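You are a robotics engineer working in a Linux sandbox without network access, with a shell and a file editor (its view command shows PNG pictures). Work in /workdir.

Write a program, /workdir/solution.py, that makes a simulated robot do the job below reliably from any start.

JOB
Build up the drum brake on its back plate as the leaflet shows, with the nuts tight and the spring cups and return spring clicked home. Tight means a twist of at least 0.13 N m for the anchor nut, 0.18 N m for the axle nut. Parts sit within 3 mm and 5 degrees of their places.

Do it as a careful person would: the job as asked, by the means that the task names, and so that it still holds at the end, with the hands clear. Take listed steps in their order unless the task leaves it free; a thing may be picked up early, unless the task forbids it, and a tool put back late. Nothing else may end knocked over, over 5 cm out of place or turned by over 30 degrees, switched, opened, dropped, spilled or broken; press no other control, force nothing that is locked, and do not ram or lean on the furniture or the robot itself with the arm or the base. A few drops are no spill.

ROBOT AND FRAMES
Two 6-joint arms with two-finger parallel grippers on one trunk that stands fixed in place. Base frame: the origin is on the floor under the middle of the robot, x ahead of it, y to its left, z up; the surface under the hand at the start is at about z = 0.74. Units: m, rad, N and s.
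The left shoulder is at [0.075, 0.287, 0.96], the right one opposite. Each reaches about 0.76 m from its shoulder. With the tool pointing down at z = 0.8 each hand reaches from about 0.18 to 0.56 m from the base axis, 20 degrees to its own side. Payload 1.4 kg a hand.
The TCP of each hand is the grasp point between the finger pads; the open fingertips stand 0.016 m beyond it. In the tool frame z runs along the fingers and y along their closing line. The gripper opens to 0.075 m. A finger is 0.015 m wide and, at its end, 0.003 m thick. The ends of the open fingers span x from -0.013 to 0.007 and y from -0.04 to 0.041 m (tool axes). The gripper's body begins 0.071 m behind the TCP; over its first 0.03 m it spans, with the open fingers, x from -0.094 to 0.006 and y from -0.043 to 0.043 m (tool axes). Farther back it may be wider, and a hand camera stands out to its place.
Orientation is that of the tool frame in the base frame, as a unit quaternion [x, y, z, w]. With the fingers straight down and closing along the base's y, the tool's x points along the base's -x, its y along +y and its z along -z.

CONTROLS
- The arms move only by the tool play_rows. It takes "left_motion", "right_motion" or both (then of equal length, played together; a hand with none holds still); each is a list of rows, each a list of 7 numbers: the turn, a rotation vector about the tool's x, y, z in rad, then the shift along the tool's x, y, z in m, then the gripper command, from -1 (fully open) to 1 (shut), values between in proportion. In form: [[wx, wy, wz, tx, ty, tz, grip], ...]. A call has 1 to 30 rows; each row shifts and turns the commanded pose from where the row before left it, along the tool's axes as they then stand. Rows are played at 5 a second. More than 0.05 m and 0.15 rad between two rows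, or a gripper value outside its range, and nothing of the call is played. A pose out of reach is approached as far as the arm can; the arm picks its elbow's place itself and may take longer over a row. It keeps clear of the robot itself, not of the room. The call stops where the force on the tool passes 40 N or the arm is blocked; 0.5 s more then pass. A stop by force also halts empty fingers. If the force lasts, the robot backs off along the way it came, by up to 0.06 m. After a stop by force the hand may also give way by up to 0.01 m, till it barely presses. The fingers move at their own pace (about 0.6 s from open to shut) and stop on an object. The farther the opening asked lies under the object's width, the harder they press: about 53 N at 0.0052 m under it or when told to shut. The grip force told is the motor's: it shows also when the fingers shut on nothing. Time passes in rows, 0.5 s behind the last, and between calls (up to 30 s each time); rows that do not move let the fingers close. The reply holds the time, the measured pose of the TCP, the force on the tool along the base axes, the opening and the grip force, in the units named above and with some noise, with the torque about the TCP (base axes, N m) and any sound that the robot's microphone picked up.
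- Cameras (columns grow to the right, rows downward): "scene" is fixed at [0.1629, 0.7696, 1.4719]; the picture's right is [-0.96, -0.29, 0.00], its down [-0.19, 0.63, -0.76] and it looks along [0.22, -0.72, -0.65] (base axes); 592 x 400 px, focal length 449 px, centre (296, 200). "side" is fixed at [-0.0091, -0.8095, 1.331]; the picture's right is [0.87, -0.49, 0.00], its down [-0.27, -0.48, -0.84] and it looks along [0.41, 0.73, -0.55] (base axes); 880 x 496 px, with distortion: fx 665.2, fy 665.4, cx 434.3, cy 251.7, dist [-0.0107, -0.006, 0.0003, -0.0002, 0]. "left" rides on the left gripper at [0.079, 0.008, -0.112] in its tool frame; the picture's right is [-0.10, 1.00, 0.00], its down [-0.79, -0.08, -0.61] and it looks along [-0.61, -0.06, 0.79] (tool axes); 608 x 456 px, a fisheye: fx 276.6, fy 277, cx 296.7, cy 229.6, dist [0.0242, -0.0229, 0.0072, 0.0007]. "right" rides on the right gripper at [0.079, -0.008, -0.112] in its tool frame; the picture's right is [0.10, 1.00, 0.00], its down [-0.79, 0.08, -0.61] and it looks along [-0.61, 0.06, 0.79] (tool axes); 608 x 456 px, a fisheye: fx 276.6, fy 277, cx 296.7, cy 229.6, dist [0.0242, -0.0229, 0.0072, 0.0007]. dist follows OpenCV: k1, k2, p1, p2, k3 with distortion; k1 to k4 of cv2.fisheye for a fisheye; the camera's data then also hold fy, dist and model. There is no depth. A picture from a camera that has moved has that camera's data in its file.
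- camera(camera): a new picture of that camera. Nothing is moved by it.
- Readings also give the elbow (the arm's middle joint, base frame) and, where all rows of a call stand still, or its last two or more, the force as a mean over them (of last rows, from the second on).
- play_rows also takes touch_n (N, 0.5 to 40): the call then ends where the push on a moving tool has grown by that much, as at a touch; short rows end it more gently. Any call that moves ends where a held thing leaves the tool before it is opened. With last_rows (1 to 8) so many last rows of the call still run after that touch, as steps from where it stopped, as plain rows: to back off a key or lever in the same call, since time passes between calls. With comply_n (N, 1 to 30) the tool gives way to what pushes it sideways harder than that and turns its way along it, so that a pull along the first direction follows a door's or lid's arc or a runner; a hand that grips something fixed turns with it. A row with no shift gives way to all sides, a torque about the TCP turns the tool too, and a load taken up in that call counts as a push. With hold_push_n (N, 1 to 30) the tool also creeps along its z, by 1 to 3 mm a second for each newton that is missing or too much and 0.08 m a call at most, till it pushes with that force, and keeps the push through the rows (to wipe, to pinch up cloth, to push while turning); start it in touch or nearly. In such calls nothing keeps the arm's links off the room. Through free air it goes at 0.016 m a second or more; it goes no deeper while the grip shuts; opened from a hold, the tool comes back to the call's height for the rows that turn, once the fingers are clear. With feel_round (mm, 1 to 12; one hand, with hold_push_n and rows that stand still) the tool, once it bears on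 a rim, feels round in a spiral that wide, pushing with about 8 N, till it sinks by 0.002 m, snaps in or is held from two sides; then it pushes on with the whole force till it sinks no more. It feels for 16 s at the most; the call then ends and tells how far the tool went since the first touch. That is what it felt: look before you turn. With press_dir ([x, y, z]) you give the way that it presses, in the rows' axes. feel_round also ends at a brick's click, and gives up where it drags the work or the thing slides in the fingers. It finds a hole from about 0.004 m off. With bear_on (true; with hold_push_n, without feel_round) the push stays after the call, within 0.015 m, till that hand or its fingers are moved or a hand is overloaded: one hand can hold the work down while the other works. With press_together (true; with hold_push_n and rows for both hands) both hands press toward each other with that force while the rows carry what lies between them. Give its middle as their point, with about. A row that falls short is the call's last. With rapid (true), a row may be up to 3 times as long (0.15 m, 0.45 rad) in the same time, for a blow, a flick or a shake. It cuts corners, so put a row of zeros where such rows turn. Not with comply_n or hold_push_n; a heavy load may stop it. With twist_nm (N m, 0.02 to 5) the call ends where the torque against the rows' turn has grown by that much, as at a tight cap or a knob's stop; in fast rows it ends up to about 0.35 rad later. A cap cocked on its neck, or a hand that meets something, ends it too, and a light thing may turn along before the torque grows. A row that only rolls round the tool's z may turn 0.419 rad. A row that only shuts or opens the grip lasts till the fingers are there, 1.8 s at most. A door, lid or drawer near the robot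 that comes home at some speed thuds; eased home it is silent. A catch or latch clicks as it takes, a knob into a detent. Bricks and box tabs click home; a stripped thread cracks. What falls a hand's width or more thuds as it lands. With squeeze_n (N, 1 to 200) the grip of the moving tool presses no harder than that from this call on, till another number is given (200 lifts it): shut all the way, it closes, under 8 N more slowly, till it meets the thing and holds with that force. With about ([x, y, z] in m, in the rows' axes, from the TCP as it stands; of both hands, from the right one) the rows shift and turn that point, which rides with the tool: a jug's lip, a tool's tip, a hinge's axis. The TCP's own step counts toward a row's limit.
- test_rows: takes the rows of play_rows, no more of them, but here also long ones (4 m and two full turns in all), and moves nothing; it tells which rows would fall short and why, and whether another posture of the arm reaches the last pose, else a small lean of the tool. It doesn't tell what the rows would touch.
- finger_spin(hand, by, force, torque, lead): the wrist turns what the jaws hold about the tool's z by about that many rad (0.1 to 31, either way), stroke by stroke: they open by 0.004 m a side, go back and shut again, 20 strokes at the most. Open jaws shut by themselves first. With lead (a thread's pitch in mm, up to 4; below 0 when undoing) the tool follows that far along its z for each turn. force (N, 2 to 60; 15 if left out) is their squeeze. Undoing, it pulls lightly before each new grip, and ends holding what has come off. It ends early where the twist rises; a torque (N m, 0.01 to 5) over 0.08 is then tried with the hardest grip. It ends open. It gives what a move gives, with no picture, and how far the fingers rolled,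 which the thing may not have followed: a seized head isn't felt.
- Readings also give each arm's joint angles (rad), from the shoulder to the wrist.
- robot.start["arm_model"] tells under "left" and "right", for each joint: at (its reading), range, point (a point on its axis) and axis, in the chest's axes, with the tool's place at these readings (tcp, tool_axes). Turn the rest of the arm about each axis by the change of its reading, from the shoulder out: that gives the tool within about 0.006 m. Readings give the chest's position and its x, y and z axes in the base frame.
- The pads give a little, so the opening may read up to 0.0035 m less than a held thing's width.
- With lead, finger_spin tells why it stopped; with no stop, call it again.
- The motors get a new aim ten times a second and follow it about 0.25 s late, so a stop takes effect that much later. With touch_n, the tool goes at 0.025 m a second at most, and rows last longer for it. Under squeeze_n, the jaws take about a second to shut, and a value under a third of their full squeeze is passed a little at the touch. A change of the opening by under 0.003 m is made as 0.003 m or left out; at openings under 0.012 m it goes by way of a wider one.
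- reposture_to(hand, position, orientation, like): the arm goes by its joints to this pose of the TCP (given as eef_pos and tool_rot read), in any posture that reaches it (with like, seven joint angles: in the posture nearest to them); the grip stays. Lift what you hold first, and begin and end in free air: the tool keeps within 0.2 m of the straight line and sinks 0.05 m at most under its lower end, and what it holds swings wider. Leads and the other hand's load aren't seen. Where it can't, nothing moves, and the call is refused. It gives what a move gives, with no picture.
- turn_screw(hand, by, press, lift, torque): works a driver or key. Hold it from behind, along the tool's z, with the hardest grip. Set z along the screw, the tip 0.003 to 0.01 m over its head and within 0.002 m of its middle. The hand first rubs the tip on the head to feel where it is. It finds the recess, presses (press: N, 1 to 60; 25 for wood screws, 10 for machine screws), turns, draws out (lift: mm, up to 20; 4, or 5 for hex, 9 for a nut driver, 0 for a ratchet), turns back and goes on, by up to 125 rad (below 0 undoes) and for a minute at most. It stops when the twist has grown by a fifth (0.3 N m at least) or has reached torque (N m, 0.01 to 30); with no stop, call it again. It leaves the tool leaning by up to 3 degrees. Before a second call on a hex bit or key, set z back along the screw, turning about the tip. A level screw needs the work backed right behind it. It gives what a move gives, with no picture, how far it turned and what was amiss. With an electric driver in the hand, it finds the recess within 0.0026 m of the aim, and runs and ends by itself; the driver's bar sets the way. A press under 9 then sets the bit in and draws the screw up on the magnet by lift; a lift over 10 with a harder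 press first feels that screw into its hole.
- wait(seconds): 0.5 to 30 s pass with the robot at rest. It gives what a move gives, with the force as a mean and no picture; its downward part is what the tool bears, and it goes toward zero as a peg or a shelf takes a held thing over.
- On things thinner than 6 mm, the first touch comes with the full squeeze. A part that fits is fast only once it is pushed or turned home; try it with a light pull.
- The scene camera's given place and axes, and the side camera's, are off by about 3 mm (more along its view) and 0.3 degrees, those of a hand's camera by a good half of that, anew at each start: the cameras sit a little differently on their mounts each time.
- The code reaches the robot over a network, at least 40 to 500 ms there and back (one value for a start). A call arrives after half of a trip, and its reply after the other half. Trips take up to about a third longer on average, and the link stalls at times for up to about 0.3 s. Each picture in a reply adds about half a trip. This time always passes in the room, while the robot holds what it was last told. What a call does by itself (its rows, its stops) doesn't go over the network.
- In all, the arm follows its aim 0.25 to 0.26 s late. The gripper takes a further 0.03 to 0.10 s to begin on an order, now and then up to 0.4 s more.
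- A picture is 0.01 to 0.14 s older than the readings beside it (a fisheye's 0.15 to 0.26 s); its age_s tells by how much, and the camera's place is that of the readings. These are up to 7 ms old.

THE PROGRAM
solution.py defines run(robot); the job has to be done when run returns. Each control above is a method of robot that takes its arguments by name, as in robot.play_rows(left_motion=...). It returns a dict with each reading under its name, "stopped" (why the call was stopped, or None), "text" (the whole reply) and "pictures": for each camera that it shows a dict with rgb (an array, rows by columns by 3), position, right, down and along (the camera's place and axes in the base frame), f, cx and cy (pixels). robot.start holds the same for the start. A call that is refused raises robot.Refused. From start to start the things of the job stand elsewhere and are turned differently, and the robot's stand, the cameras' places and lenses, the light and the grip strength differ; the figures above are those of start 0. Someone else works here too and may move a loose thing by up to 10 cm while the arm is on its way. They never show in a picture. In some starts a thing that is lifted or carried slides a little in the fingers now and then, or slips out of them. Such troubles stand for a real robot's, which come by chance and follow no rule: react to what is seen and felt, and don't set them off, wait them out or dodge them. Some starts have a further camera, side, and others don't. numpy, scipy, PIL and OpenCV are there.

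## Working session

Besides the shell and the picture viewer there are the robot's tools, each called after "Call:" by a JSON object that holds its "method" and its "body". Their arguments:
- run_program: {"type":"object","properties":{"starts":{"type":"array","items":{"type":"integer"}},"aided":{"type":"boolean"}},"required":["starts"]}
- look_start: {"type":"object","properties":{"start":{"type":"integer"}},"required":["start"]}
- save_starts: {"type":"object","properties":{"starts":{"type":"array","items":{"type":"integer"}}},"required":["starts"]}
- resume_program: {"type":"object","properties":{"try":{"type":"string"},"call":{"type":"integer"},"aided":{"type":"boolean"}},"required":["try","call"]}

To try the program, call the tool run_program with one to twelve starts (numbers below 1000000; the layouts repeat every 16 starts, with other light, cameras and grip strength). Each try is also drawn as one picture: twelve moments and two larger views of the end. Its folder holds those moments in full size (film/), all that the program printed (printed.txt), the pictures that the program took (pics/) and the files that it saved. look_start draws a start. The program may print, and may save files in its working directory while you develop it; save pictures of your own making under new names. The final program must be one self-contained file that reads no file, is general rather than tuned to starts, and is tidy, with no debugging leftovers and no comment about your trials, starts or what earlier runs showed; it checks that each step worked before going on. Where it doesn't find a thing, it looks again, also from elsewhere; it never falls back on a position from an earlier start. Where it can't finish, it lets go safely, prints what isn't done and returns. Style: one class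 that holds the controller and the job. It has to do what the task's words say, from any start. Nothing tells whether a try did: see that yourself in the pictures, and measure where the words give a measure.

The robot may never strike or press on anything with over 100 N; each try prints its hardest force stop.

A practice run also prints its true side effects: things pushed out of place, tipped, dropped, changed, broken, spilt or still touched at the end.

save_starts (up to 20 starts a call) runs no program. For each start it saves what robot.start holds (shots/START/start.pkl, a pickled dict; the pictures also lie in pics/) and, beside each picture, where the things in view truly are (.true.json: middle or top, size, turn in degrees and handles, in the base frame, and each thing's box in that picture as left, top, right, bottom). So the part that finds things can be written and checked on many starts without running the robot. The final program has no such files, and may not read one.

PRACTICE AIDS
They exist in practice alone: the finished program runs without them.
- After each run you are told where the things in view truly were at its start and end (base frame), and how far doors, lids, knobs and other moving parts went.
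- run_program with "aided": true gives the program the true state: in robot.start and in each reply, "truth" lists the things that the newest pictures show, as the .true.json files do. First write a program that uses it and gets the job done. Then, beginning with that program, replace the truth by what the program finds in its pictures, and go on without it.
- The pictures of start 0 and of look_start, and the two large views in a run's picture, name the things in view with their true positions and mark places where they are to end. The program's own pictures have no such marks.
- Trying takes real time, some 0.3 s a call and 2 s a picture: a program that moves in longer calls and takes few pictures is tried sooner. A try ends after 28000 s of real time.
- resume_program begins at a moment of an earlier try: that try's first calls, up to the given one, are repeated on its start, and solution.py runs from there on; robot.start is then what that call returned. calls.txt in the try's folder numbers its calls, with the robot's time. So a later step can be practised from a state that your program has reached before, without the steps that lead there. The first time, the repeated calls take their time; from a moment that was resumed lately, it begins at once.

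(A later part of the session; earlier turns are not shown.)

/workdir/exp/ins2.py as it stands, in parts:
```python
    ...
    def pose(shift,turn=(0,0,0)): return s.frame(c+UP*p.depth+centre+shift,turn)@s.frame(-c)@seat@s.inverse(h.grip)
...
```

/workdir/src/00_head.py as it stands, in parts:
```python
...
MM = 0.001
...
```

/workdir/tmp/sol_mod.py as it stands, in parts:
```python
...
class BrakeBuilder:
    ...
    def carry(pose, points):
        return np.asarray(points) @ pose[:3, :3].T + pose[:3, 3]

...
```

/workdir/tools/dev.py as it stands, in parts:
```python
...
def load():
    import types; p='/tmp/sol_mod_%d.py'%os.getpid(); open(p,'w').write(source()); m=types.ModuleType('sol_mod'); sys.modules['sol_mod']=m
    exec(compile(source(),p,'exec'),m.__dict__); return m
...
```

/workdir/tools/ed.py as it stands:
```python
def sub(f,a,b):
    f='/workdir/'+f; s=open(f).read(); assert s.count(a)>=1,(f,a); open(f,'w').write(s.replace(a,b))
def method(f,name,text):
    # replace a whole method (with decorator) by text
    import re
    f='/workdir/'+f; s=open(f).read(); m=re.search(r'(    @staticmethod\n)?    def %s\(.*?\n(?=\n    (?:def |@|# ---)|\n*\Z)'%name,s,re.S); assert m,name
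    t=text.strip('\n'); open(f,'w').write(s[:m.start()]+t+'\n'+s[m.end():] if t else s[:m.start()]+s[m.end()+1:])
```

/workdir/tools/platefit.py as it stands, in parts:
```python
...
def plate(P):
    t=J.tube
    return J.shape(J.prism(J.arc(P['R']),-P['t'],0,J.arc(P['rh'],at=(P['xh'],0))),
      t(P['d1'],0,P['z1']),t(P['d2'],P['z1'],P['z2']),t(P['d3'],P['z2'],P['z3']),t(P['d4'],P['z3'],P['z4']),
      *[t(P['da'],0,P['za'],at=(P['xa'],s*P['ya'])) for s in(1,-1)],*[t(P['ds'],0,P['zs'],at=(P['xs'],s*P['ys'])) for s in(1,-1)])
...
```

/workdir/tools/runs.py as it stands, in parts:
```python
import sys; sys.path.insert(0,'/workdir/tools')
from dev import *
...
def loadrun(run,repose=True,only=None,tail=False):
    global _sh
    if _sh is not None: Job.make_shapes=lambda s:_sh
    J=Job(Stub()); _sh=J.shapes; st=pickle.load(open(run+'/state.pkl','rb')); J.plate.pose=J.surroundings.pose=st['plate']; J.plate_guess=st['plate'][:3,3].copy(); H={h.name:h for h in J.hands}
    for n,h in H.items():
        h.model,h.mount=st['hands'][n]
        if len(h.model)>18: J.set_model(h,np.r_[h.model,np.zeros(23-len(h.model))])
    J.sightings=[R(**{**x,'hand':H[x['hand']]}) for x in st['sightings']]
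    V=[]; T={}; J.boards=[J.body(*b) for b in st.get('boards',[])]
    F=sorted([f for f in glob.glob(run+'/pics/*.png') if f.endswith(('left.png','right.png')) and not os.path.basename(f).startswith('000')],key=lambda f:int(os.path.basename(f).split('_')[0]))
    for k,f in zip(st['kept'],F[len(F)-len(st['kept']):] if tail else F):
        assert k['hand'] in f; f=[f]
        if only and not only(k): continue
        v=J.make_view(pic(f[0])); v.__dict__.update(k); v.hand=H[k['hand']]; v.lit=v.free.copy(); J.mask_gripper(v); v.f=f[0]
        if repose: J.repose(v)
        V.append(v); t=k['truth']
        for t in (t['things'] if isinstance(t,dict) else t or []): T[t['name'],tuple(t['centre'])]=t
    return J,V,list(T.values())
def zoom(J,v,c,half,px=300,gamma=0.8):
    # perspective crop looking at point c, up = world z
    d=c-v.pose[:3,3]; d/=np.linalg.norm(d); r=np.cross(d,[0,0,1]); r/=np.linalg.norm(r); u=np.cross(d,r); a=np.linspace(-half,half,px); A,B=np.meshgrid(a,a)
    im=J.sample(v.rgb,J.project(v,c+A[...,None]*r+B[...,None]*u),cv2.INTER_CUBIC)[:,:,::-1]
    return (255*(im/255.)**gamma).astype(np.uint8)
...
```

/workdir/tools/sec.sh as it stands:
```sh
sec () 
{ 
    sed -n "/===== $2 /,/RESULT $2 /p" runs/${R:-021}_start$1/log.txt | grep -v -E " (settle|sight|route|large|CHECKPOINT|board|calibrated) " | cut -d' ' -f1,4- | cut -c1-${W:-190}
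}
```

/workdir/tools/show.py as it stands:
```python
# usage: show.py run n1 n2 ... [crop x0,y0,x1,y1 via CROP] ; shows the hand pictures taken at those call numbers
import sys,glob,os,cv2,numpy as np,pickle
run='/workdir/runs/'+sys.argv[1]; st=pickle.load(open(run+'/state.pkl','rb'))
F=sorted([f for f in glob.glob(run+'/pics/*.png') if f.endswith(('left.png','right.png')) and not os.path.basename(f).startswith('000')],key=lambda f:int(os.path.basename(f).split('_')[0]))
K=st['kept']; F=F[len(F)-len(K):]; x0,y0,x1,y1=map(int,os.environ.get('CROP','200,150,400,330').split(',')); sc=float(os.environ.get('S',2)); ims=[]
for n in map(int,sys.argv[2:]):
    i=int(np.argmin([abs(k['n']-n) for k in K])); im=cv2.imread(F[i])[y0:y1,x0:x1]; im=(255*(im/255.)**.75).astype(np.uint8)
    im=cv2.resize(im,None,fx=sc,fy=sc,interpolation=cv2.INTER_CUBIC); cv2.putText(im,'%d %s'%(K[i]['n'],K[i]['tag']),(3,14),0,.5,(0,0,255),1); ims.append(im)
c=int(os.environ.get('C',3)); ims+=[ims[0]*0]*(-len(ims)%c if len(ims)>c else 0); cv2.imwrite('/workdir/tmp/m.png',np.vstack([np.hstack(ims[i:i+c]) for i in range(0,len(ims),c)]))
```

```bash
cd /workdir; . tools/sec.sh; for s in 82 83 84 87 88 89 91 92 93 94 95; do echo -n "$s: "; grep -E "ran down|=====.*nut" runs/021_start$s/log.txt | awk '/=====/{printf " |%s:", $5; next}{printf " %s/%s", substr($6,1,1), $7}'; echo; done; awk '$1>=1125 && $1<=1203' runs/021_start84/log.txt | grep -v -E "TRUE|route|located" | cut -d' ' -f1,4- | cut -c1-150 | head -60
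```

```text
82:  |9: T/-0.0477 |10: T/-0.0936 |18: T/-0.0271
83:  |9: T/-0.0205 |10: T/0.0857 |18: T/-0.0306
84:  |9: F/5.5 T/5.46 F/4.47 T/3.84 |10: T/-0.0403
87:  |9: F/0.125 F/9 T/8.24 T/7.74 T/6.21 |10: T/-0.0796 |18: T/-0.0116
88:  |9: T/-0.0506 |10: T/-0.149
89:  |9: T/-6.35 |10: T/-0.0312 |18: T/-0.0108
91:  |9: T/-0.0116 |10: T/-0.0406 |18: T/0.00138
92:  |9: F/0.129 F/9 F/5.47 T/5.21 T/5.17 |10: T/-0.63 |18: T/-0.0287
93:  |9: T/2.55 T/-0.0136 |10: T/1.01 T/-0.046 |18: T/0.0182
94:  |9: T/0.00461 |10: T/-0.138
95:  |9: T/2.6 T/-0.132 |10: T/-0.305 |18: T/-0.019
1126 stroke 7 121 0.53 16.4 [3.40 -3.47 8.01] [-0.07 0.06 0.04] [-2.60 -3.30 1.00]
1129 sight right 0.276 1419 [0.4771 0.3595 -0.5647] [0.1042 0.041 -0.2025]
1129 nut [0.0941 0.0845 0.1021] [-0.0137 0.0279 -0.0351] 6 -20.7
1131 settle right [0.01 -0.28 1.15 -0.61 -0.11 -0.23] [-2.03 -0.58 -2.91]
1133 stroke 7 121 0.131 16.5 [2.27 -3.61 4.85] [-0.02 0.11 0.02] [-1.80 -2.70 -0.60]
1137 settle right [-0.03 -0.36 -1.07 0.44 0.01 -0.14] [4.04 1.52 8.45]
1138 settle right [0.14 -0.03 0.93 -0.89 -0.21 -0.01] [-1.45 1.62 -3.97]
1139 settle right [0.16 -0.61 1.49 -0.46 0.09 0.06] [-4.18 -0.44 -1.85]
1140 settle right [-0.29 -0.26 -1.53 0.61 0.01 -0.19] [6.51 -0.42 9.80]
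1143 ran down False 5.5
1144 swing right 40 -31.9 120 0.935
1145 settle right [0.19 0.26 -0.63 0.32 0.31 0.29] [0.59 1.36 0.32]
1146 sight right 0.205 1561 [1.46 0.71 -1.23] [-0.3312 -0.3268 0.4659]
1146 nut [0.3504 0.0914 0.0664] [0.20 0.02 -1.16] 5.5 0.25
1147 settle right [-0.06 0.75 -0.69 0.51 -0.07 -0.17] [0.20 -0.48 -3.47]
1149 stopped stopped in row 4 (right hand): the torque grew by the amount asked; the commanded pose is now the measured one
1149 stroke 7 120 109 23.4 [1.88 -0.05 4.63] [-0.05 -0.04 0] [-1.50 0.00 0.10]
1150 proof -1.29 22.8 [0.03 -0.04 -0.01]
1152 ran down True 5.46
1153 swing left 47.5 -97 120 1.03
1156 settle left [-0.18 1.10 -0.42 -0.33 0.43 -0.33] [2.42 2.45 -7.71]
1157 settle left [-0.05 1.51 -2.76 1.28 0.37 -0.05] [3.01 -0.80 -0.70]
1158 settle left [-0.06 0.02 0.74 -0.43 0.07 -0.15] [-0.45 1.89 -3.77]
1159 settle left [-0.01 0.53 -0.83 0.88 -0.26 0.05] [-1.14 0.34 -2.03]
1160 sight left 0.174 1447 [-0.30 1.37 -2.91] [0.3155 0.3557 0.1883]
1160 sight left 0.187 1443 [-0.25 0.76 -2.19] [0.205 0.3357 0.1588]
1160 nut [0.3259 0.2305 0.1734] [0.0504 -0.1175 -0.2222] 5.46 2.96
1161 settle left [0.01 -0.75 1.41 -1.15 0.03 -0.19] [-0.10 0.07 1.01]
1163 stroke 7 119 0.271 16.5 [-1.35 -1.64 7.55] [0.03 0.08 0.08] [-4.00 0.50 0.90]
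1167 settle left [-0.10 -0.81 0.30 -0.43 -0.07 -0.03] [2.04 -0.99 6.87]
1168 settle left [-0.03 0.35 -0.41 -0.88 0.13 -0.11] [3.39 -2.61 -0.12]
1169 settle left [0.01 -0.75 0.44 0.07 0.20 -0.09] [-0.09 0.72 5.36]
1170 settle left [0.07 -0.10 0.44 -0.82 0.48 0.34] [1.54 -0.87 0.24]
1172 stroke 7 121 -0.577 16.5 [-1.52 -3.48 7.80] [0.01 0.07 0.05] [-3.50 0.70 1.20]
1176 settle left [1.23 -0.62 0.35 3.41 -1.89 -0.87] [-21.36 -4.20 -2.12]
1177 settle left [1.17 -0.36 -0.12 3.83 -1.77 -0.75] [-20.84 -3.27 -2.45]
1178 settle left [1.12 0.28 -1.39 4.71 -1.48 -0.36] [-19.51 -2.91 -2.27]
1179 settle left [1.02 -0.53 0.30 3.28 -1.50 -0.80] [-18.83 -1.97 -2.08]
1182 ran down False 4.47
1183 swing right 52.5 -31.9 120 1.07
1186 settle right [-1.04 0.69 -0.12 0.27 0.33 -0.25] [3.92 -10.96 -6.45]
1187 settle right [-0.43 0.59 -0.32 0.15 0.23 -0.13] [2.52 -4.62 -4.11]
1188 settle right [-0.20 0.12 -0.32 0.44 -0.04 -0.12] [0.84 -1.86 0.20]
1189 sight right 0.199 1567 [1.56 0.47 -1.32] [-0.3372 -0.3479 0.3577]
1189 nut [0.1914 0.1698 0.1907] [0.2004 -0.0031 -0.3295] 4.47 -2.03
1190 settle right [0.05 0.00 0.04 -0.38 -0.45 0.10] [-0.06 1.83 1.07]
1192 stroke 7 111 0.979 16.7 [-2.49 2.39 8.29] [-0.07 0.07 0.11] [-1.10 -2.30 1.50]
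1196 settle right [-0.22 -0.45 1.12 -0.17 0.43 0.19] [-2.73 -4.31 -2.45]
1197 settle right [0.01 -0.52 1.09 -0.88 0.06 0.08] [-1.42 -0.55 -0.30]
1199 stopped stopped in row 7 (right hand): the torque grew by the amount asked; the commanded pose is now the measured one
1199 stroke 7 121 79.4 16.7 [1.39 -0.45 7.28] [0.1 0 -0.07] [0 -0.7 0.4]
1200 proof -0.527 16.1 [-0.11 -0.03 0.06]
1202 ran down True 3.84
1203 RESULT 9 anchor nut False 461
1203 CHECKPOINT 1203 check anchor nut
1203 ===== 10 anchor nut
1203 plan anchor nut ('right', 2.58, 15) True
```

```bash
cd /workdir; sed -n '/^#547 /,/^#556 /p' runs/021_start87/replies.txt | cut -c1-200 | head -40; . tools/sec.sh; W=150 sec 84 8 | grep -v stock | tail -32; CROP=200,90,420,300 S=1.6 C=4 python tools/show.py 021_start87 533 549 557 559
```

```text
#547 play_rows {'right_motion': [[-0.0092128, 0.0047995, -0.008331, 0.0008906, 0.0014715, -0.0020901, 1.0], [-0.009258, 0.0047252, -0.0083744, 0.0008843, 0.0014867, -0.0020886, 1.0], [-0.0093024, 0.00
time_s: 1585.5
right joints allow a turn about the tool's z of: [0.349, -3.665]
#548 play_rows {'right_motion': 1, 'squeeze_n': 200}
time_s: 1586.6
right joints allow a turn about the tool's z of: [0.349, -3.665]
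#550 play_rows {'right_motion': 30}
time_s: 1593.8
right joints allow a turn about the tool's z of: [3.665, -0.349]
#551 play_rows {'right_motion': 12}
time_s: 1596.9
right joints allow a turn about the tool's z of: [3.665, -0.524]
#552 play_rows {'right_motion': 1, 'squeeze_n': 15}
time_s: 1599.4
right joints allow a turn about the tool's z of: [3.665, -0.524]
#553 play_rows {'right_motion': [[0.0009515, -0.0183783, -0.0039929, -0.004637, -0.0003166, 0.0010748, 1.0], [0.0008726, -0.0183846, -0.0040244, -0.0046328, -0.0003048, 0.0011034, 1.0], [0.0007932, -0
time_s: 1600.7
right joints allow a turn about the tool's z of: [3.665, -0.524]
#554 play_rows {'right_motion': 1, 'squeeze_n': 200}
time_s: 1601.8
right joints allow a turn about the tool's z of: [3.665, -0.524]
#555 play_rows {'right_motion': 11}
time_s: 1604.6
right joints allow a turn about the tool's z of: [3.665, -0.524]
#556 play_rows {'right_motion': 11}
998 inspected link [0.5213 0.1334 0.76] 8.54e-07 0.374 link/6:0.32
998 plan link ('left', 1.45, 45) False
999 REACH rm can: row 1 (row 1: joint 3, 4 at its end (1 is at the shoulder); short by 0.007 m and 0.0 rad)
1000 REACH rm can: row 1 (row 1: joint 3, 4 at its end (1 is at the shoulder); short by 0.043 m and 0.087 rad)
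1001 REACH rm can: row 1 (row 1: joint 3, 4 at its end (1 is at the shoulder); short by 0.044 m and 0.087 rad)
1002 REACH rm can: row 1 (row 1: joint 3, 4 at its end (1 is at the shoulder); short by 0.042 m and 0.087 rad)
1003 resight link 0.736 [2.31 8.30 -1.35]
1004 REACH rm can: row 1 (row 1: the arm can't take that pose from this posture; short by 0.01 m and 0.017 rad)
1009 shut left 24 0 41.9
1019 inspected link [0.4663 0.1446 0.7552] 0 0.664 link/2:0.61
1019 plan link ('right', 1.07, 40) False
1026 resight link 0.631 [1.28 0.47 -0.17]
1032 shut right 24 23 55.3
1034 held link [0.35 0.30 0.10 0.18 0.01 -0.01] [1.45 0.34 -0.12 1.38 1.10 1.12]
1036 located 0.235 [-0.64 -1.59 -0.43]
1036 held link [0.36 0.32 0.09 0.24 0.02 0.02] [0.83 0.20 1.03 1.42 0.82 1.50]
1036 offset [-1.36 1.90 20.80]
1038 located 0.232 [-0.91 -1.87 -0.39]
1038 held link [0.43 0.38 0.13 0.04 0.02 0.02] [1.15 0.25 0.50 1.18 0.12 1.58]
1038 offset [-1.95 -0.40 4.45]
1040 touched [-5.98 2.12 -0.67] [1.00 0.00 0.00]
1041 swept [0.37 -1.14 -11.08]
1042 lowered [0.01 -0.59 5.31] 5
1047 wiggled [0.62 0.18 4.58] 2.77 [-0.05 1.38 0.16] [0.24 -1.24 -0.09] [-1.47 0.09 -0.28] [1.28 -0.24 0.21]
1048 lowered [0.84 1.40 4.51] 4
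1048 PUT True
1052 located 0.191 [-1.56 -0.80 -0.09]
1052 check link [0.35 0.31 0.26 0.12 0.02 0.01] [0.51 2.96 2.49] [2.91 0.53 -0.29]
1052   TRUE anchor bush [-0.98 24.08 -12.65] 1 -82
1052   TRUE anchor bush [-0.98 -23.92 -12.65] 0 8
1052   TRUE anchor link [-0.98 0.08 2.35] 6 -91
1052 RESULT 8 link True 284
```

View /workdir/tmp/m.png

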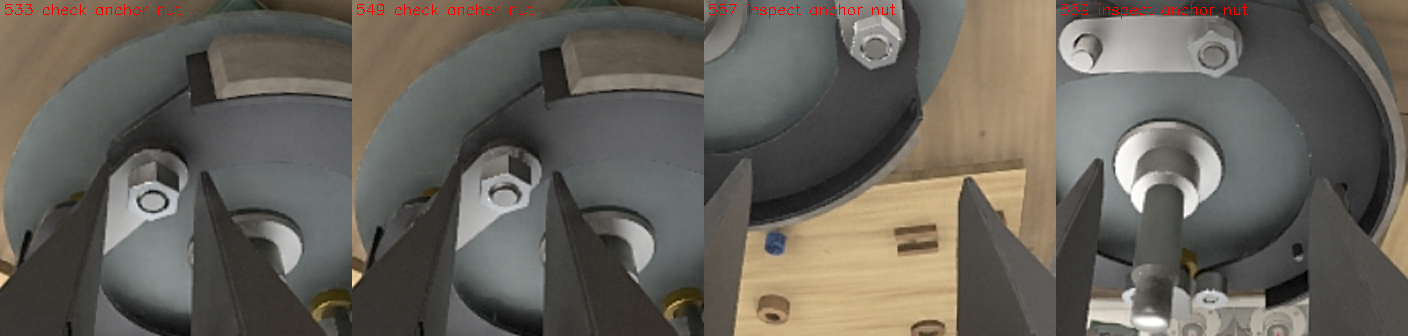

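```bash
cd /workdir; export OMP_NUM_THREADS=1; cat > tmp/z.py <<'E'
# z.py RUN half x y z(plate frame mm) n...
import sys; sys.path.insert(0,'/workdir/tools')
from runs import *
run='runs/'+sys.argv[1]; half=float(sys.argv[2]); p=np.array(list(map(float,sys.argv[3:6])))*MM; ns=list(map(int,sys.argv[6:]))
K=[k['n'] for k in pickle.load(open(run+'/state.pkl','rb'))['kept']]; ns=[min(K,key=lambda k:abs(k-n)) for n in ns]
J,V,T=loadrun(run,repose=False,only=lambda k:k['n'] in ns); ims=[]
for v in V:
    im=zoom(J,v,J.carry(J.plate.pose,p) if not os.environ.get('ABS') else p,half/1000/np.linalg.norm((J.carry(J.plate.pose,p) if not os.environ.get('ABS') else p)-v.pose[:3,3]),int(os.environ.get('PX',300))).copy(); cv2.putText(im,'%d %s'%(v.n,v.tag),(3,14),0,.5,(0,0,255),1); ims.append(im)
c=int(os.environ.get('C',4)); ims+=[ims[0]*0]*(-len(ims)%c if len(ims)>c else 0); cv2.imwrite('tmp/m.png',np.vstack([np.hstack(ims[i:i+c]) for i in range(0,len(ims),c)]))
E
sed -i 's/for a,b in kw.items()},.\\n..join(l for l in out\[.text.\].split(.\\n.) if not l.startswith((.left_.,.right_.,.chest.,.truth.)))/&/' tools/harness.py; python tmp/z.py 021_start84 45 -80 0 28 1088 1090 1109 1129 1146 1160 1189 1493
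```

```text
(no output)
```

View /workdir/tmp/m.png

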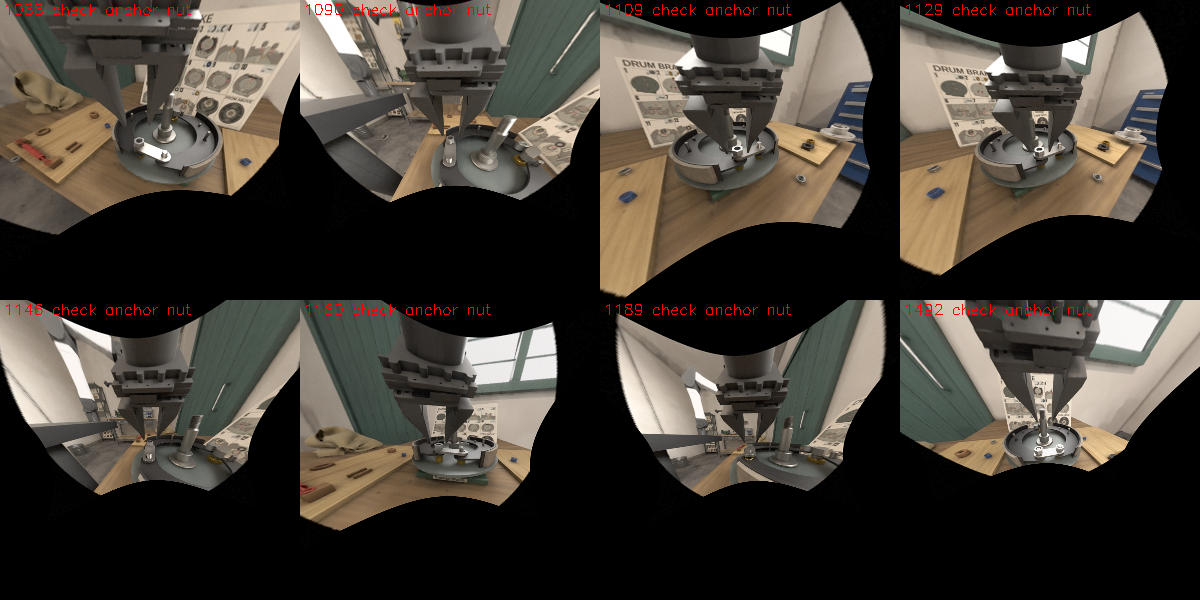

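```bash
cd /workdir; export OMP_NUM_THREADS=1; python - <<'E'
import sys; sys.path.insert(0,'/workdir/tools')
from ed import *
sub('tmp/z.py',"half/1000/np.linalg.norm((J.carry(J.plate.pose,p) if not os.environ.get('ABS') else p)-v.pose[:3,3])","half/1000")
E
python tmp/z.py 021_start84 45 -80 0 28 1088 1109 1129 1146 1160 1189 1400 1493
```

```text
(no output)
```

View /workdir/tmp/m.png

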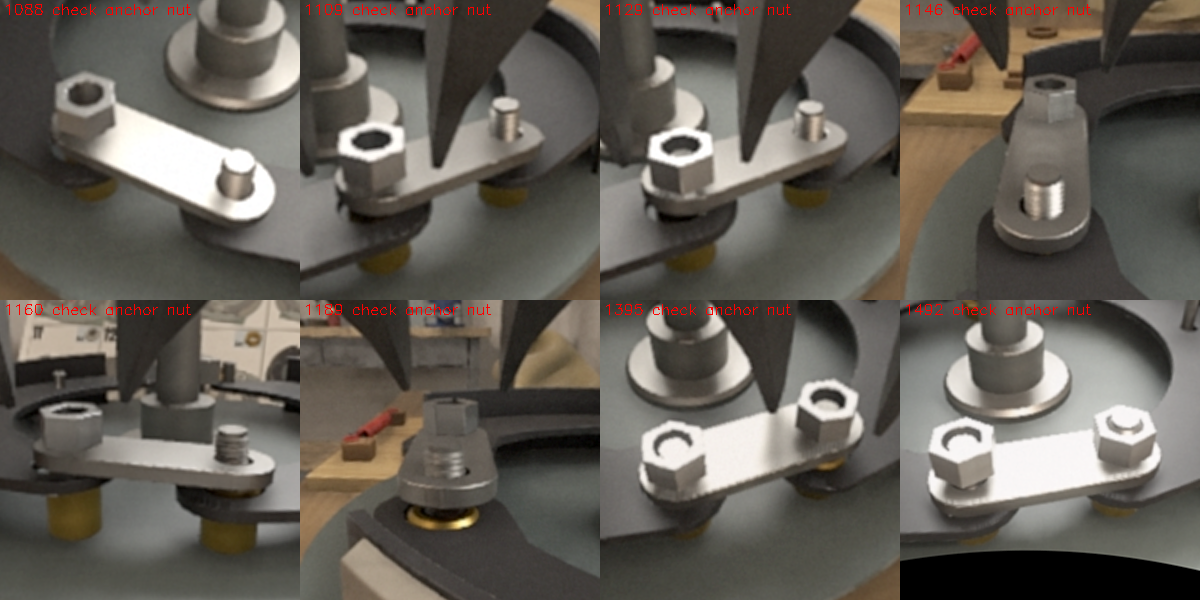

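```bash
cd /workdir; export OMP_NUM_THREADS=1; cat > tmp/tt.py <<'E'
# tt.py START name : true track of things
import pickle,numpy as np,sys,os
st=pickle.load(open('runs/%s_start%s/state.pkl'%(os.environ.get('R','021'),sys.argv[1]),'rb')); last=[]; a,b=(map(int,sys.argv[3:5]) if len(sys.argv)>3 else (0,9999))
for k in st['kept']:
    t=k['truth']; t=t['things'] if isinstance(t,dict) else t or []
    for x in t:
        if sys.argv[2] in x['name']:
            c=(np.array(x['centre']),x.get('tilt'),x.get('yaw'),x.get('foot_top_z'))
            if not any(np.abs(c[0]-l[0]).max()<.0025 and abs(c[1]-l[1])<1+3*(not 'shoe' in x['name']) and (abs(c[2]-l[2])<3 or not('shoe' in x['name'] or 'camsh' in x['name'])) for l in last[-(1 if 'shoe' in x['name'] or 'camsh' in x['name'] else 3):]):
                last.append(c)
                if a<=k['n']<=b: print(k['n'],k['tag'],c[0],c[1:])
E
python tmp/tt.py 84 "left trailer"; . tools/sec.sh; W=170 sec 84 3 | grep -v -E " (stock|located|offset|held) " | tail -42
```

```text
4 survey [0.664 0.263 0.769] (0, -90.0, [0.752, 0.786])
214 mount left shoe [0.649 0.262 0.784] (5, -89.0, [0.758, 0.809])
220 mount left shoe [ 0.594 -0.008  0.84 ] (3, -90.0, [0.818, 0.862])
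224 mount left shoe [ 0.604 -0.013  0.84 ] (1, -90.0, [0.821, 0.858])
233 mount left shoe [ 0.606 -0.017  0.832] (1, -90.0, [0.813, 0.851])
242 mount left shoe [ 0.61  -0.023  0.833] (0, -91.0, [0.815, 0.85])
250 mount left shoe [ 0.61  -0.015  0.833] (3, -90.0, [0.811, 0.855])
259 mount left shoe [ 0.609 -0.018  0.84 ] (4, -90.0, [0.817, 0.864])
265 mount left shoe [ 0.609 -0.019  0.832] (5, -89.0, [0.807, 0.858])
279 mount left shoe [0.617 0.013 0.832] (11, -87.0, [0.795, 0.87])
292 mount left shoe [ 0.609 -0.015  0.844] (11, -89.0, [0.808, 0.88])
305 mount left shoe [ 0.611 -0.018  0.831] (15, -90.0, [0.79, 0.872])
311 set down left shoe [ 0.461 -0.018  0.78 ] (14, -24.0, [0.739, 0.82])
319 inspect left shoe [ 0.456 -0.017  0.757] (0, -24.0, [0.74, 0.774])
331 mount left shoe [ 0.437 -0.03   0.771] (5, -24.0, [0.745, 0.797])
337 mount left shoe [ 0.605 -0.013  0.855] (1, -90.0, [0.837, 0.874])
341 mount left shoe [ 0.603 -0.013  0.841] (1, -90.0, [0.823, 0.86])
359 check left shoe [ 0.604 -0.013  0.807] (0, -89.0, [0.79, 0.824])
715 check roller [ 0.602 -0.013  0.809] (2, -92.0, [0.789, 0.829])
1439 check anchor nut [ 0.605 -0.013  0.809] (2, -91.0, [0.789, 0.828])
1460 check anchor nut [ 0.604 -0.014  0.807] (0, -91.0, [0.79, 0.824])
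212 shut left 7.5 8.5 55.1
229 touched [0.73 3.64 -0.58] [-0.00 -1.00 -0.00]
230 swept [0.82 -4.03 -0.36]
231 lowered [4.48 -5.60 24.92] 13
238 touched [1.02 3.81 -0.32] [-0.00 -1.00 -0.00]
239 swept [1.78 -6.14 0.07]
240 lowered [9.63 -11.30 24.23] 13
245 REACH rm can: row 6 (row 6: the arm is stretched; short by 0.018 m and 0.035 rad)
247 pecked [-2.15 1.21 -3.48]
248 lowered [-2.02 3.29 20.52] 13
255 touched [-1.26 4.79 -4.15] [-0.00 -1.00 -0.00]
256 swept [-0.01 -2.31 -0.77]
257 lowered [7.54 -5.62 19.80] 13
261 touched [0.73 4.81 -0.76] [-0.00 -1.00 -0.00]
262 swept [3.57 -5.17 -0.75]
263 lowered [8.59 -11.19 23.93] 13
264 REACH rm can: row 1 (row 1: the arm is stretched; short by 0.006 m and 0.017 rad)
270 touched [-6.49 8.73 -7.75] [-0.00 -1.00 -0.00]
271 swept [6.99 -6.38 4.24]
272 lowered [9.06 -6.03 16.91] 13
276 REACH rm can: row 1 (row 1: the arm is stretched; short by 0.011 m and 0.017 rad)
277 wiggled [11.23 -1.69 22.13] 15.5 [5.13 -4.40 -13.79] [-10.18 -1.95 -0.36] [6.99 1.21 15.70] [-1.94 5.14 -1.55]
284 pecked [-1.36 1.64 -5.72]
285 lowered [3.04 1.20 18.40] 13
290 wiggled [9.54 0.23 13.95] 22.6 [10.98 -2.90 3.19] [-10.72 3.34 -5.93] [-1.16 7.37 -1.74] [0.89 -7.80 4.49]
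297 pecked [2.62 -1.50 -7.26]
298 lowered [8.30 -4.34 14.74] 13
303 wiggled [16.04 -6.09 18.42] 23.5 [7.50 -0.15 2.36] [-3.12 0.45 3.76] [2.15 10.75 -2.36] [-6.53 -11.06 -3.76]
305 PUT False
321 inspected left shoe [0.4572 -0.0196 0.7585] 1.21e-06 0.46 left shoe/0:0.42 right shoe/0:0.37 right shoe/0:0.33
321 plan left shoe ('right', 0.15, 40) False
325 resight left shoe 0.354 [0.4336 0.2709 -0.2843]
329 shut right 7.5 8.7 54.5
346 pecked [-0.66 -0.30 -17.68]
347 lowered [-1.00 1.41 9.24] 13
352 wiggled [0.40 0.55 3.99] 4.47 [2.15 -0.08 5.87] [-1.36 -0.53 -3.25] [-0.57 2.53 1.16] [-0.22 -1.92 -3.78]
353 lowered [-0.1436 0.181 0.3269] 0
353 PUT True
355 stirred [0.12 1.36 0.85]
359 check left shoe [0.4169 0.4571 0.2619 0.0514 -0.0202 -0.0155 -0.0311 -0.0244] [1.04 0.21 0.45] [-0.88 -0.02 1.12]
359   TRUE left trailer brakeshoe [-0.47 1.33 -1.15] 0 -89
359 RESULT 3 left shoe True 509
```

```bash
cd /workdir; for s in 82 83 84 87 88 89 90 91 92 93 94 95; do awk -v s=$s '/ stirred /{st=$(NF)} / check (left|right) shoe/{print s, $5, "stir",st, $(NF-5),$(NF-4),$(NF-3),$(NF-2),$(NF-1),$NF}' runs/021_start$s/log.txt; done; grep -h -A3 " check link" runs/021_start*/log.txt | grep -E "check link|TRUE anchor link" | cut -d' ' -f4- | cut -c1-130
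```

```text
82 left stir 0.20] [0.39 -1.03 0.85] [-1.03 0.10 0.21]
82 196 stir 0.20] 1063 CHECKPOINT 196 check left shoe
82 right stir 0.92] [-0.7873 -0.0783 0.964] [0.0889 0.476 0.6218]
82 232 stir 0.92] 1220 CHECKPOINT 232 check right shoe
83 left stir -1.07] [0.05 -1.34 0.60] [-0.8227 0.146 0.1262]
83 200 stir -1.07] 1055 CHECKPOINT 200 check left shoe
83 right stir 0.98] [-1.20 0.59 1.08] [-0.02 0.51 1.03]
83 235 stir 0.98] 1215 CHECKPOINT 235 check right shoe
84 left stir 0.85] [1.04 0.21 0.45] [-0.88 -0.02 1.12]
84 359 stir 0.85] 1869 CHECKPOINT 359 check left shoe
84 right stir -1.42] [-0.64 1.11 0.45] [0.71 0.10 1.61]
84 400 stir -1.42] 2071 CHECKPOINT 400 check right shoe
87 left stir -0.144] [0.3901 -0.0688 0.8945] [-0.9508 0.0392 0.8004]
87 233 stir -0.144] 1158 CHECKPOINT 233 check left shoe
87 right stir 1.32] [-1.41 -0.19 1.29] [0.1848 0.4328 0.4931]
87 268 stir 1.32] 1331 CHECKPOINT 268 check right shoe
88 left stir -1.00] [-0.21 -1.71 0.89] [-1.09 0.18 -0.40]
88 261 stir -1.00] 1361 CHECKPOINT 261 check left shoe
88 right stir 0.77] [-1.18 -0.84 1.06] [-0.0932 0.3567 0.3418]
88 349 stir 0.77] 1768 CHECKPOINT 349 check right shoe
89 left stir -0.35] [0.6314 -0.9443 0.8418] [-0.9875 0.0516 0.4484]
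89 222 stir -0.35] 1105 CHECKPOINT 222 check left shoe
89 right stir 1.29] [-0.90 -0.20 1.54] [-0.0508 0.6558 0.8591]
89 261 stir 1.29] 1288 CHECKPOINT 261 check right shoe
90 left stir -0.60] [1.25 0.50 0.73] [-1.04 0.16 0.62]
90 235 stir -0.60] 1069 CHECKPOINT 235 check left shoe
90 right stir 1.34] [-1.51 0.97 0.69] [0.3325 0.462 0.711]
90 276 stir 1.34] 1260 CHECKPOINT 276 check right shoe
91 left stir -0.48] [0.3181 -0.8971 0.9083] [-1.08 -0.05 0.31]
91 226 stir -0.48] 1149 CHECKPOINT 226 check left shoe
91 right stir 1.65] [-1.37 0.42 1.53] [-0.0043 0.4845 0.8482]
91 262 stir 1.65] 1329 CHECKPOINT 262 check right shoe
92 left stir 0.05] [-0.1448 0.0287 0.9437] [-0.894 0.1662 0.809]
92 240 stir 0.05] 1247 CHECKPOINT 240 check left shoe
92 right stir 0.78] [-1.04 0.82 1.12] [0.1174 0.5314 0.7801]
92 280 stir 0.78] 1448 CHECKPOINT 280 check right shoe
93 left stir -0.17] [1.02 -0.17 1.22] [-1.13 0.01 0.35]
93 232 stir -0.17] 1181 CHECKPOINT 232 check left shoe
93 right stir -0.65] [-0.94 1.17 0.58] [0.4386 0.2442 0.8161]
93 268 stir -0.65] 1358 CHECKPOINT 268 check right shoe
94 left stir -0.50] [-1.34 -0.34 1.17] [-1.01 -0.08 -0.74]
94 347 stir -0.50] 1884 CHECKPOINT 347 check left shoe
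94 right stir 1.68] [-1.58 0.49 1.04] [0.3285 0.4036 0.6871]
94 382 stir 1.68] 2055 CHECKPOINT 382 check right shoe
95 left stir 0.4715] [0.81 0.41 1.04] [-0.7689 0.0887 0.9763]
95 204 stir 0.4715] 1096 CHECKPOINT 204 check left shoe
95 right stir 2.99] [-1.04 1.08 1.23] [0.6579 0.0124 0.7615]
95 265 stir 2.99] 1412 CHECKPOINT 265 check right shoe
check link [0.47 0.52 0.46 0.34 0.10 0.06] [0.50 -0.32 1.41] [0.4423 0.1741 -0.5332]
  TRUE anchor link [-1.06 1.62 -1.60] 0 -90
CHECKPOINT 506 check link
check link [0.45 0.49 0.44 0.16 0.08 0.01] [-0.9023 0.2237 0.9201] [0.0373 0.076 -0.2615]
  TRUE anchor link [-0.9862 0.0887 -0.2896] 0 -90
CHECKPOINT 464 check link
check link [0.35 0.31 0.26 0.12 0.02 0.01] [0.51 2.96 2.49] [2.91 0.53 -0.29]
  TRUE anchor link [-0.98 0.08 2.35] 6 -91
CHECKPOINT 1052 check link
check link [0.43 0.47 0.42 0.15 0.06 0.02] [0.12 -0.21 1.81] [0.0465 -0.0235 0.0445]
  TRUE anchor link [-2.15 1.12 -0.79] 0 -90
CHECKPOINT 435 check link
check link [0.48 0.49 0.42 0.12 0.06 0.02] [1.42 -0.35 0.49] [0.4236 0.262 -0.0919]
  TRUE anchor link [-1.16 -0.12 -0.51] 0 -89
CHECKPOINT 711 check link
check link [0.61 0.65 0.59 0.58 0.56 0.17] [-1.17 2.16 1.33] [-0.2926 -0.0995 0.0912]
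  TRUE anchor link [0.0133 -0.0705 -0.2884] 0 90
CHECKPOINT 490 check link
check link [0.54 0.58 0.52 0.50 0.07 0.07] [0.34 -0.26 1.08] [-0.131 0.0881 -0.9323]
  TRUE anchor link [-0.4511 0.324 -0.2548] 0 -90
CHECKPOINT 457 check link
check link [0.47 0.49 0.43 0.18 0.07 0.01] [-0.87 0.24 1.10] [-0.4874 0.0226 0.4819]
  TRUE anchor link [-1.83 1.99 -1.08] 0 -90
CHECKPOINT 563 check link
check link [0.40 0.44 0.39 0.18 0.07 0.01] [0.03 0.08 1.46] [0.54 0.24 1.35]
  TRUE anchor link [-0.4392 -0.1646 -0.8997] 0 -89
CHECKPOINT 684 check link
check link [0.40 0.44 0.13 -0.03 -0.02 -0.00] [-1.01 1.38 -1.06] [0.0394 -0.0725 -0.7425]
  TRUE anchor link [-0.91 1.06 -1.54] 0 -89
CHECKPOINT 715 check link
check link [0.53 0.57 0.50 0.49 0.28 0.05] [0.83 -0.81 1.01] [-0.2383 -0.0942 -0.041]
  TRUE anchor link [-1.36 0.61 -0.82] 0 91
CHECKPOINT 506 check link
```

```bash
cd /workdir; wc -l src/*; cat src/85_fasten*
```

```text
    16 src/00_head.py
   146 src/05_class.py
   170 src/10_geom.py
    60 src/15_shapes.py
   156 src/20_vision.py
   136 src/25_stain.py
   218 src/30_arm.py
   124 src/40_calib.py
   206 src/50_move.py
   309 src/60_find.py
   177 src/65_stock.py
   224 src/70_plan.py
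   314 src/80_handle.py
   136 src/85_fasten.py
    50 src/87_cam.py
   168 src/90_job.py
     4 src/99_run.py
  2614 total

    # ------------------------------------------------------------------ nuts and clips

    def spanner(self, nut, headings, tilt, rise=0.0):
        """The tool poses that pinch a nut near its top."""
        turns = self.tool_turn(np.asarray(headings), tilt)
        return self.frames(nut.pose[:3, 3] + UP * (nut.shape.high[2] - 2.5 * MM + rise) - turns @ PAD, turns)

    def swings(self, place):
        """The hands, tilts and ranges of heading, whole flats wide, with which a nut can be turned: unlike ones, the easiest first."""
        nut, bodies, options = self.body(place.kind, place.pose), self.obstacles(), []
        opening = PINCHES[place.kind][0][2] * MM + SPANNER_PLAY
        levels = ((-3 * MM, [self.plate]), (6 * MM, bodies), (place.levels[0] + 0.012, bodies))
        for hand in self.hands:
            headings = np.arctan2(*(place.pose[:3, 3] - hand.shoulder)[1::-1]) + np.arange(-120, 121, 5) * DEG
            for tilt in TILTS[TILTS > -10 * DEG]:
                strains = np.max([self.strain(hand, self.spanner(nut, headings, tilt, rise), opening, near) for rise, near in levels], axis=0)
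                for flats in (1, 2, 3):
                    worst = np.lib.stride_tricks.sliding_window_view(strains, 12 * flats + 1).max(1)
                    options += [Record(hand=hand, tilt=tilt, end=end, span=flats * 60 * DEG, opening=opening, cost=cost + 1.5 / flats)
                                for end, cost in zip(headings, worst) if np.isfinite(cost)]
        while options:
            best = min(options, key=lambda option: option.cost)
            yield best
            options = [option for option in options if option.hand is not best.hand or abs(option.tilt - best.tilt) > 12 * DEG
                       or abs(option.end + option.span / 2 - best.end - best.span / 2) > 28 * DEG]

    def sight_nut(self, hand, nut):
        """Finds how a nut's flats stand."""
        view, fits = self.locate(hand), []
        for turn in (0, 20, -20):
            fit = self.body(nut.kind, nut.pose @ self.frame(turn=UP * turn * DEG))
            self.refine(fit, [view], 0.4 * MM, 2 * MM, 0, 0.1, (2, 1.2, 0.8), self.obstacles())
            fits.append((fit.score - 0.03 * bool(turn), fit))
        merit, fit = max(fits, key=lambda entry: entry[0])
        self.note("nut", np.array([f[0] for f in fits]), (fit.pose - nut.pose)[:3, 3] / MM, nut.left / MM, (self.heading(fit.pose) - self.heading(nut.pose)) / DEG)  #dev
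        self.tr(self.middle(nut))  #dev
        if merit > 0.15:
            nut.pose = self.frame(nut.pose[:3, 3], UP * self.heading(fit.pose))

    def swing_back(self, swing, nut):
        """Takes the open fingers round a nut to the far end of their swing, square to its flats."""
        hand, top = swing.hand, swing.end + swing.span + 8 * DEG
        now, start = swing.end + self.swing_left(swing), top - (top - self.heading(nut.pose) + np.pi / 2) % (60 * DEG)
        poses = self.spanner(nut, np.linspace(now, start, int(abs(start - now) / (7 * DEG)) + 2), swing.tilt)
        self.settle(hand, poses[-1], 3 * MM, self.led(hand, self.solve(hand, poses)))

    def swing_left(self, swing):
        """How far the hand can still turn before its swing ends."""
        return (self.heading(self.tool_pose(swing.hand)) - swing.end + np.pi / 2) % (2 * np.pi) - np.pi / 2

    def stroke(self, swing, nut, pace):
        """Turns a lightly gripped nut on, by a pace per row, until the swing ends or the twist rises; tells if it rose."""
        hand, left = swing.hand, self.swing_left(swing)
        headings = swing.end + np.r_[np.linspace(left, 0, int(abs(left) / pace) + 2)[1:], 0]
        joints = self.solve(hand, self.spanner(nut, headings, swing.tilt))
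        rows = self.led(hand, joints) + [self.strain_for(hand, row, PAD, -UP * 2) for row in joints]
        ran = self.play((hand, rows), twist_nm=0.15, squeeze_n=SPANNER_SQUEEZE)
        self.note("stroke", pace / DEG, left / DEG, self.swing_left(swing) / DEG, hand.width / MM, (self.carry(self.tool_pose(hand), PAD) - nut.pose[:3, 3]) / MM, np.array(self.reply[hand.name + "_wrist_torque"]), np.array(self.reply[hand.name + "_contact_force"]))  #dev
        return not ran or self.swing_left(swing) > 2.5 * DEG

    def turn_on(self, swing, nut, place):
        """Grips a nut and turns it through one swing, slowly near its seat; tells whether it has stopped turning."""
        hand, left, firm = swing.hand, self.swing_left(swing), False
        far = nut.left - THREAD_PITCH * left / (2 * np.pi) > 0.4 * MM
        self.set_opening(hand, 0, squeeze_n=SPANNER_SQUEEZE)
        nut.gone = hand.width < swing.opening - SPANNER_PLAY - 4 * MM
        for _ in range(0 if nut.gone else 5):
            if not self.stroke(swing, nut, (7 if far else 2.5) * DEG):
                break
            firm = self.stands_firm(hand, place.kind)
            if firm or self.swing_left(swing) < 10 * DEG:
                break
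        nut.left -= THREAD_PITCH * (left - self.swing_left(swing)) / (2 * np.pi)
        nut.pose = self.frame(place.pose[:3, 3] + UP * max(nut.left, 0), UP * (self.heading(self.tool_pose(hand)) + np.pi / 2))
        self.relax(hand)
        self.set_opening(hand, swing.opening, squeeze_n=200)
        return firm

    def stands_firm(self, hand, kind):
        """Twists a gripped nut with its proof torque, a few times over; tells whether it has stopped giving way."""
        torque = PROOF_TORQUE[kind]
        for _ in range(4):
            before, joints = self.tool_pose(hand), hand.joints
            self.work(hand, [joints + self.strain_for(hand, joints, PAD, -UP, -torque * share) for share in (0.4, 0.7, 1, 1, 1, 1, 1, 1)],
                      1.0, squeeze_n=200)
            turned = -self.twist(self.tool_pose(hand) @ self.inverse(before))[5]
            self.note("proof", turned / DEG, hand.width / MM, np.array(self.reply[hand.name + "_wrist_torque"]))  #dev
            if turned < 0.4 * DEG:
                return hand.width > PINCHES[kind][0][2] * MM - 3 * MM
        return False

    def run_down(self, swing, nut, place):
        """Turns a nut on, swing by swing, until it stops turning; tells whether it has."""
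        hand, firm = swing.hand, False
        self.note("swing", hand.name, swing.tilt / DEG, swing.end / DEG, swing.span / DEG, swing.cost)  #dev
        self.park(self.other(hand))
        self.open_to(hand, swing.opening)
        self.travel(hand, self.spanner(nut, swing.end + swing.span, swing.tilt, 0.014))
        for count in range(int(24 * np.pi / swing.span)):
            if count % round(2 * np.pi / swing.span) == 0:
                self.sight_nut(hand, nut)
            self.swing_back(swing, nut)
            firm = self.turn_on(swing, nut, place)
            if firm or nut.gone:
                break
        self.note("ran down", firm, nut.left / MM)  #dev
        self.rise(hand, 0.045)
        return firm

    def screw(self, nut, place):
        """Runs a nut that sits on its pin down the thread; tells whether it is tight.

        Where it stops turning before the thread's length is run down, it is tried again from other sides."""
        nut.left, nut.gone, firm = THREAD_LENGTH, False, False
        nut.pose = self.frame(place.pose[:3, 3] + UP * nut.left, UP * self.heading(nut.pose))
        for swing in islice(self.swings(place), 4):
            firm = self.run_down(swing, nut, place)
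            if nut.left < 0.15 * THREAD_PITCH:
                break
        return firm and nut.left < THREAD_PITCH

    def click_home(self, hand, place):
        """Presses the held clip down, each time harder, until it is heard to snap, and eases off; tells whether it has snapped."""
        def press(spot, forces):
            self.work(hand, [self.pushing(hand, place, spot, push=-UP * force) for force in forces], 0.8)
            self.note("press", max(forces), self.offset(hand, place) / MM, self.snapped)  #dev

        here = self.offset(hand, place) * [1, 1, 0]
        press(here, (4, 5, 6, 7, 7, 7))
        for force in CLICK_FORCES:
            if not self.snapped and self.holding(hand) and self.offset(hand, place)[2] < place.levels[0] - 2.5 * MM:
                press(here, np.r_[np.linspace(7, force, 9)[1:], np.full(6, force), np.linspace(force, 5, 6)[1:], 5, 5])
        if self.holding(hand):
            press(self.offset(hand, place), (3, 2, 2, 2))
        return self.snapped
```

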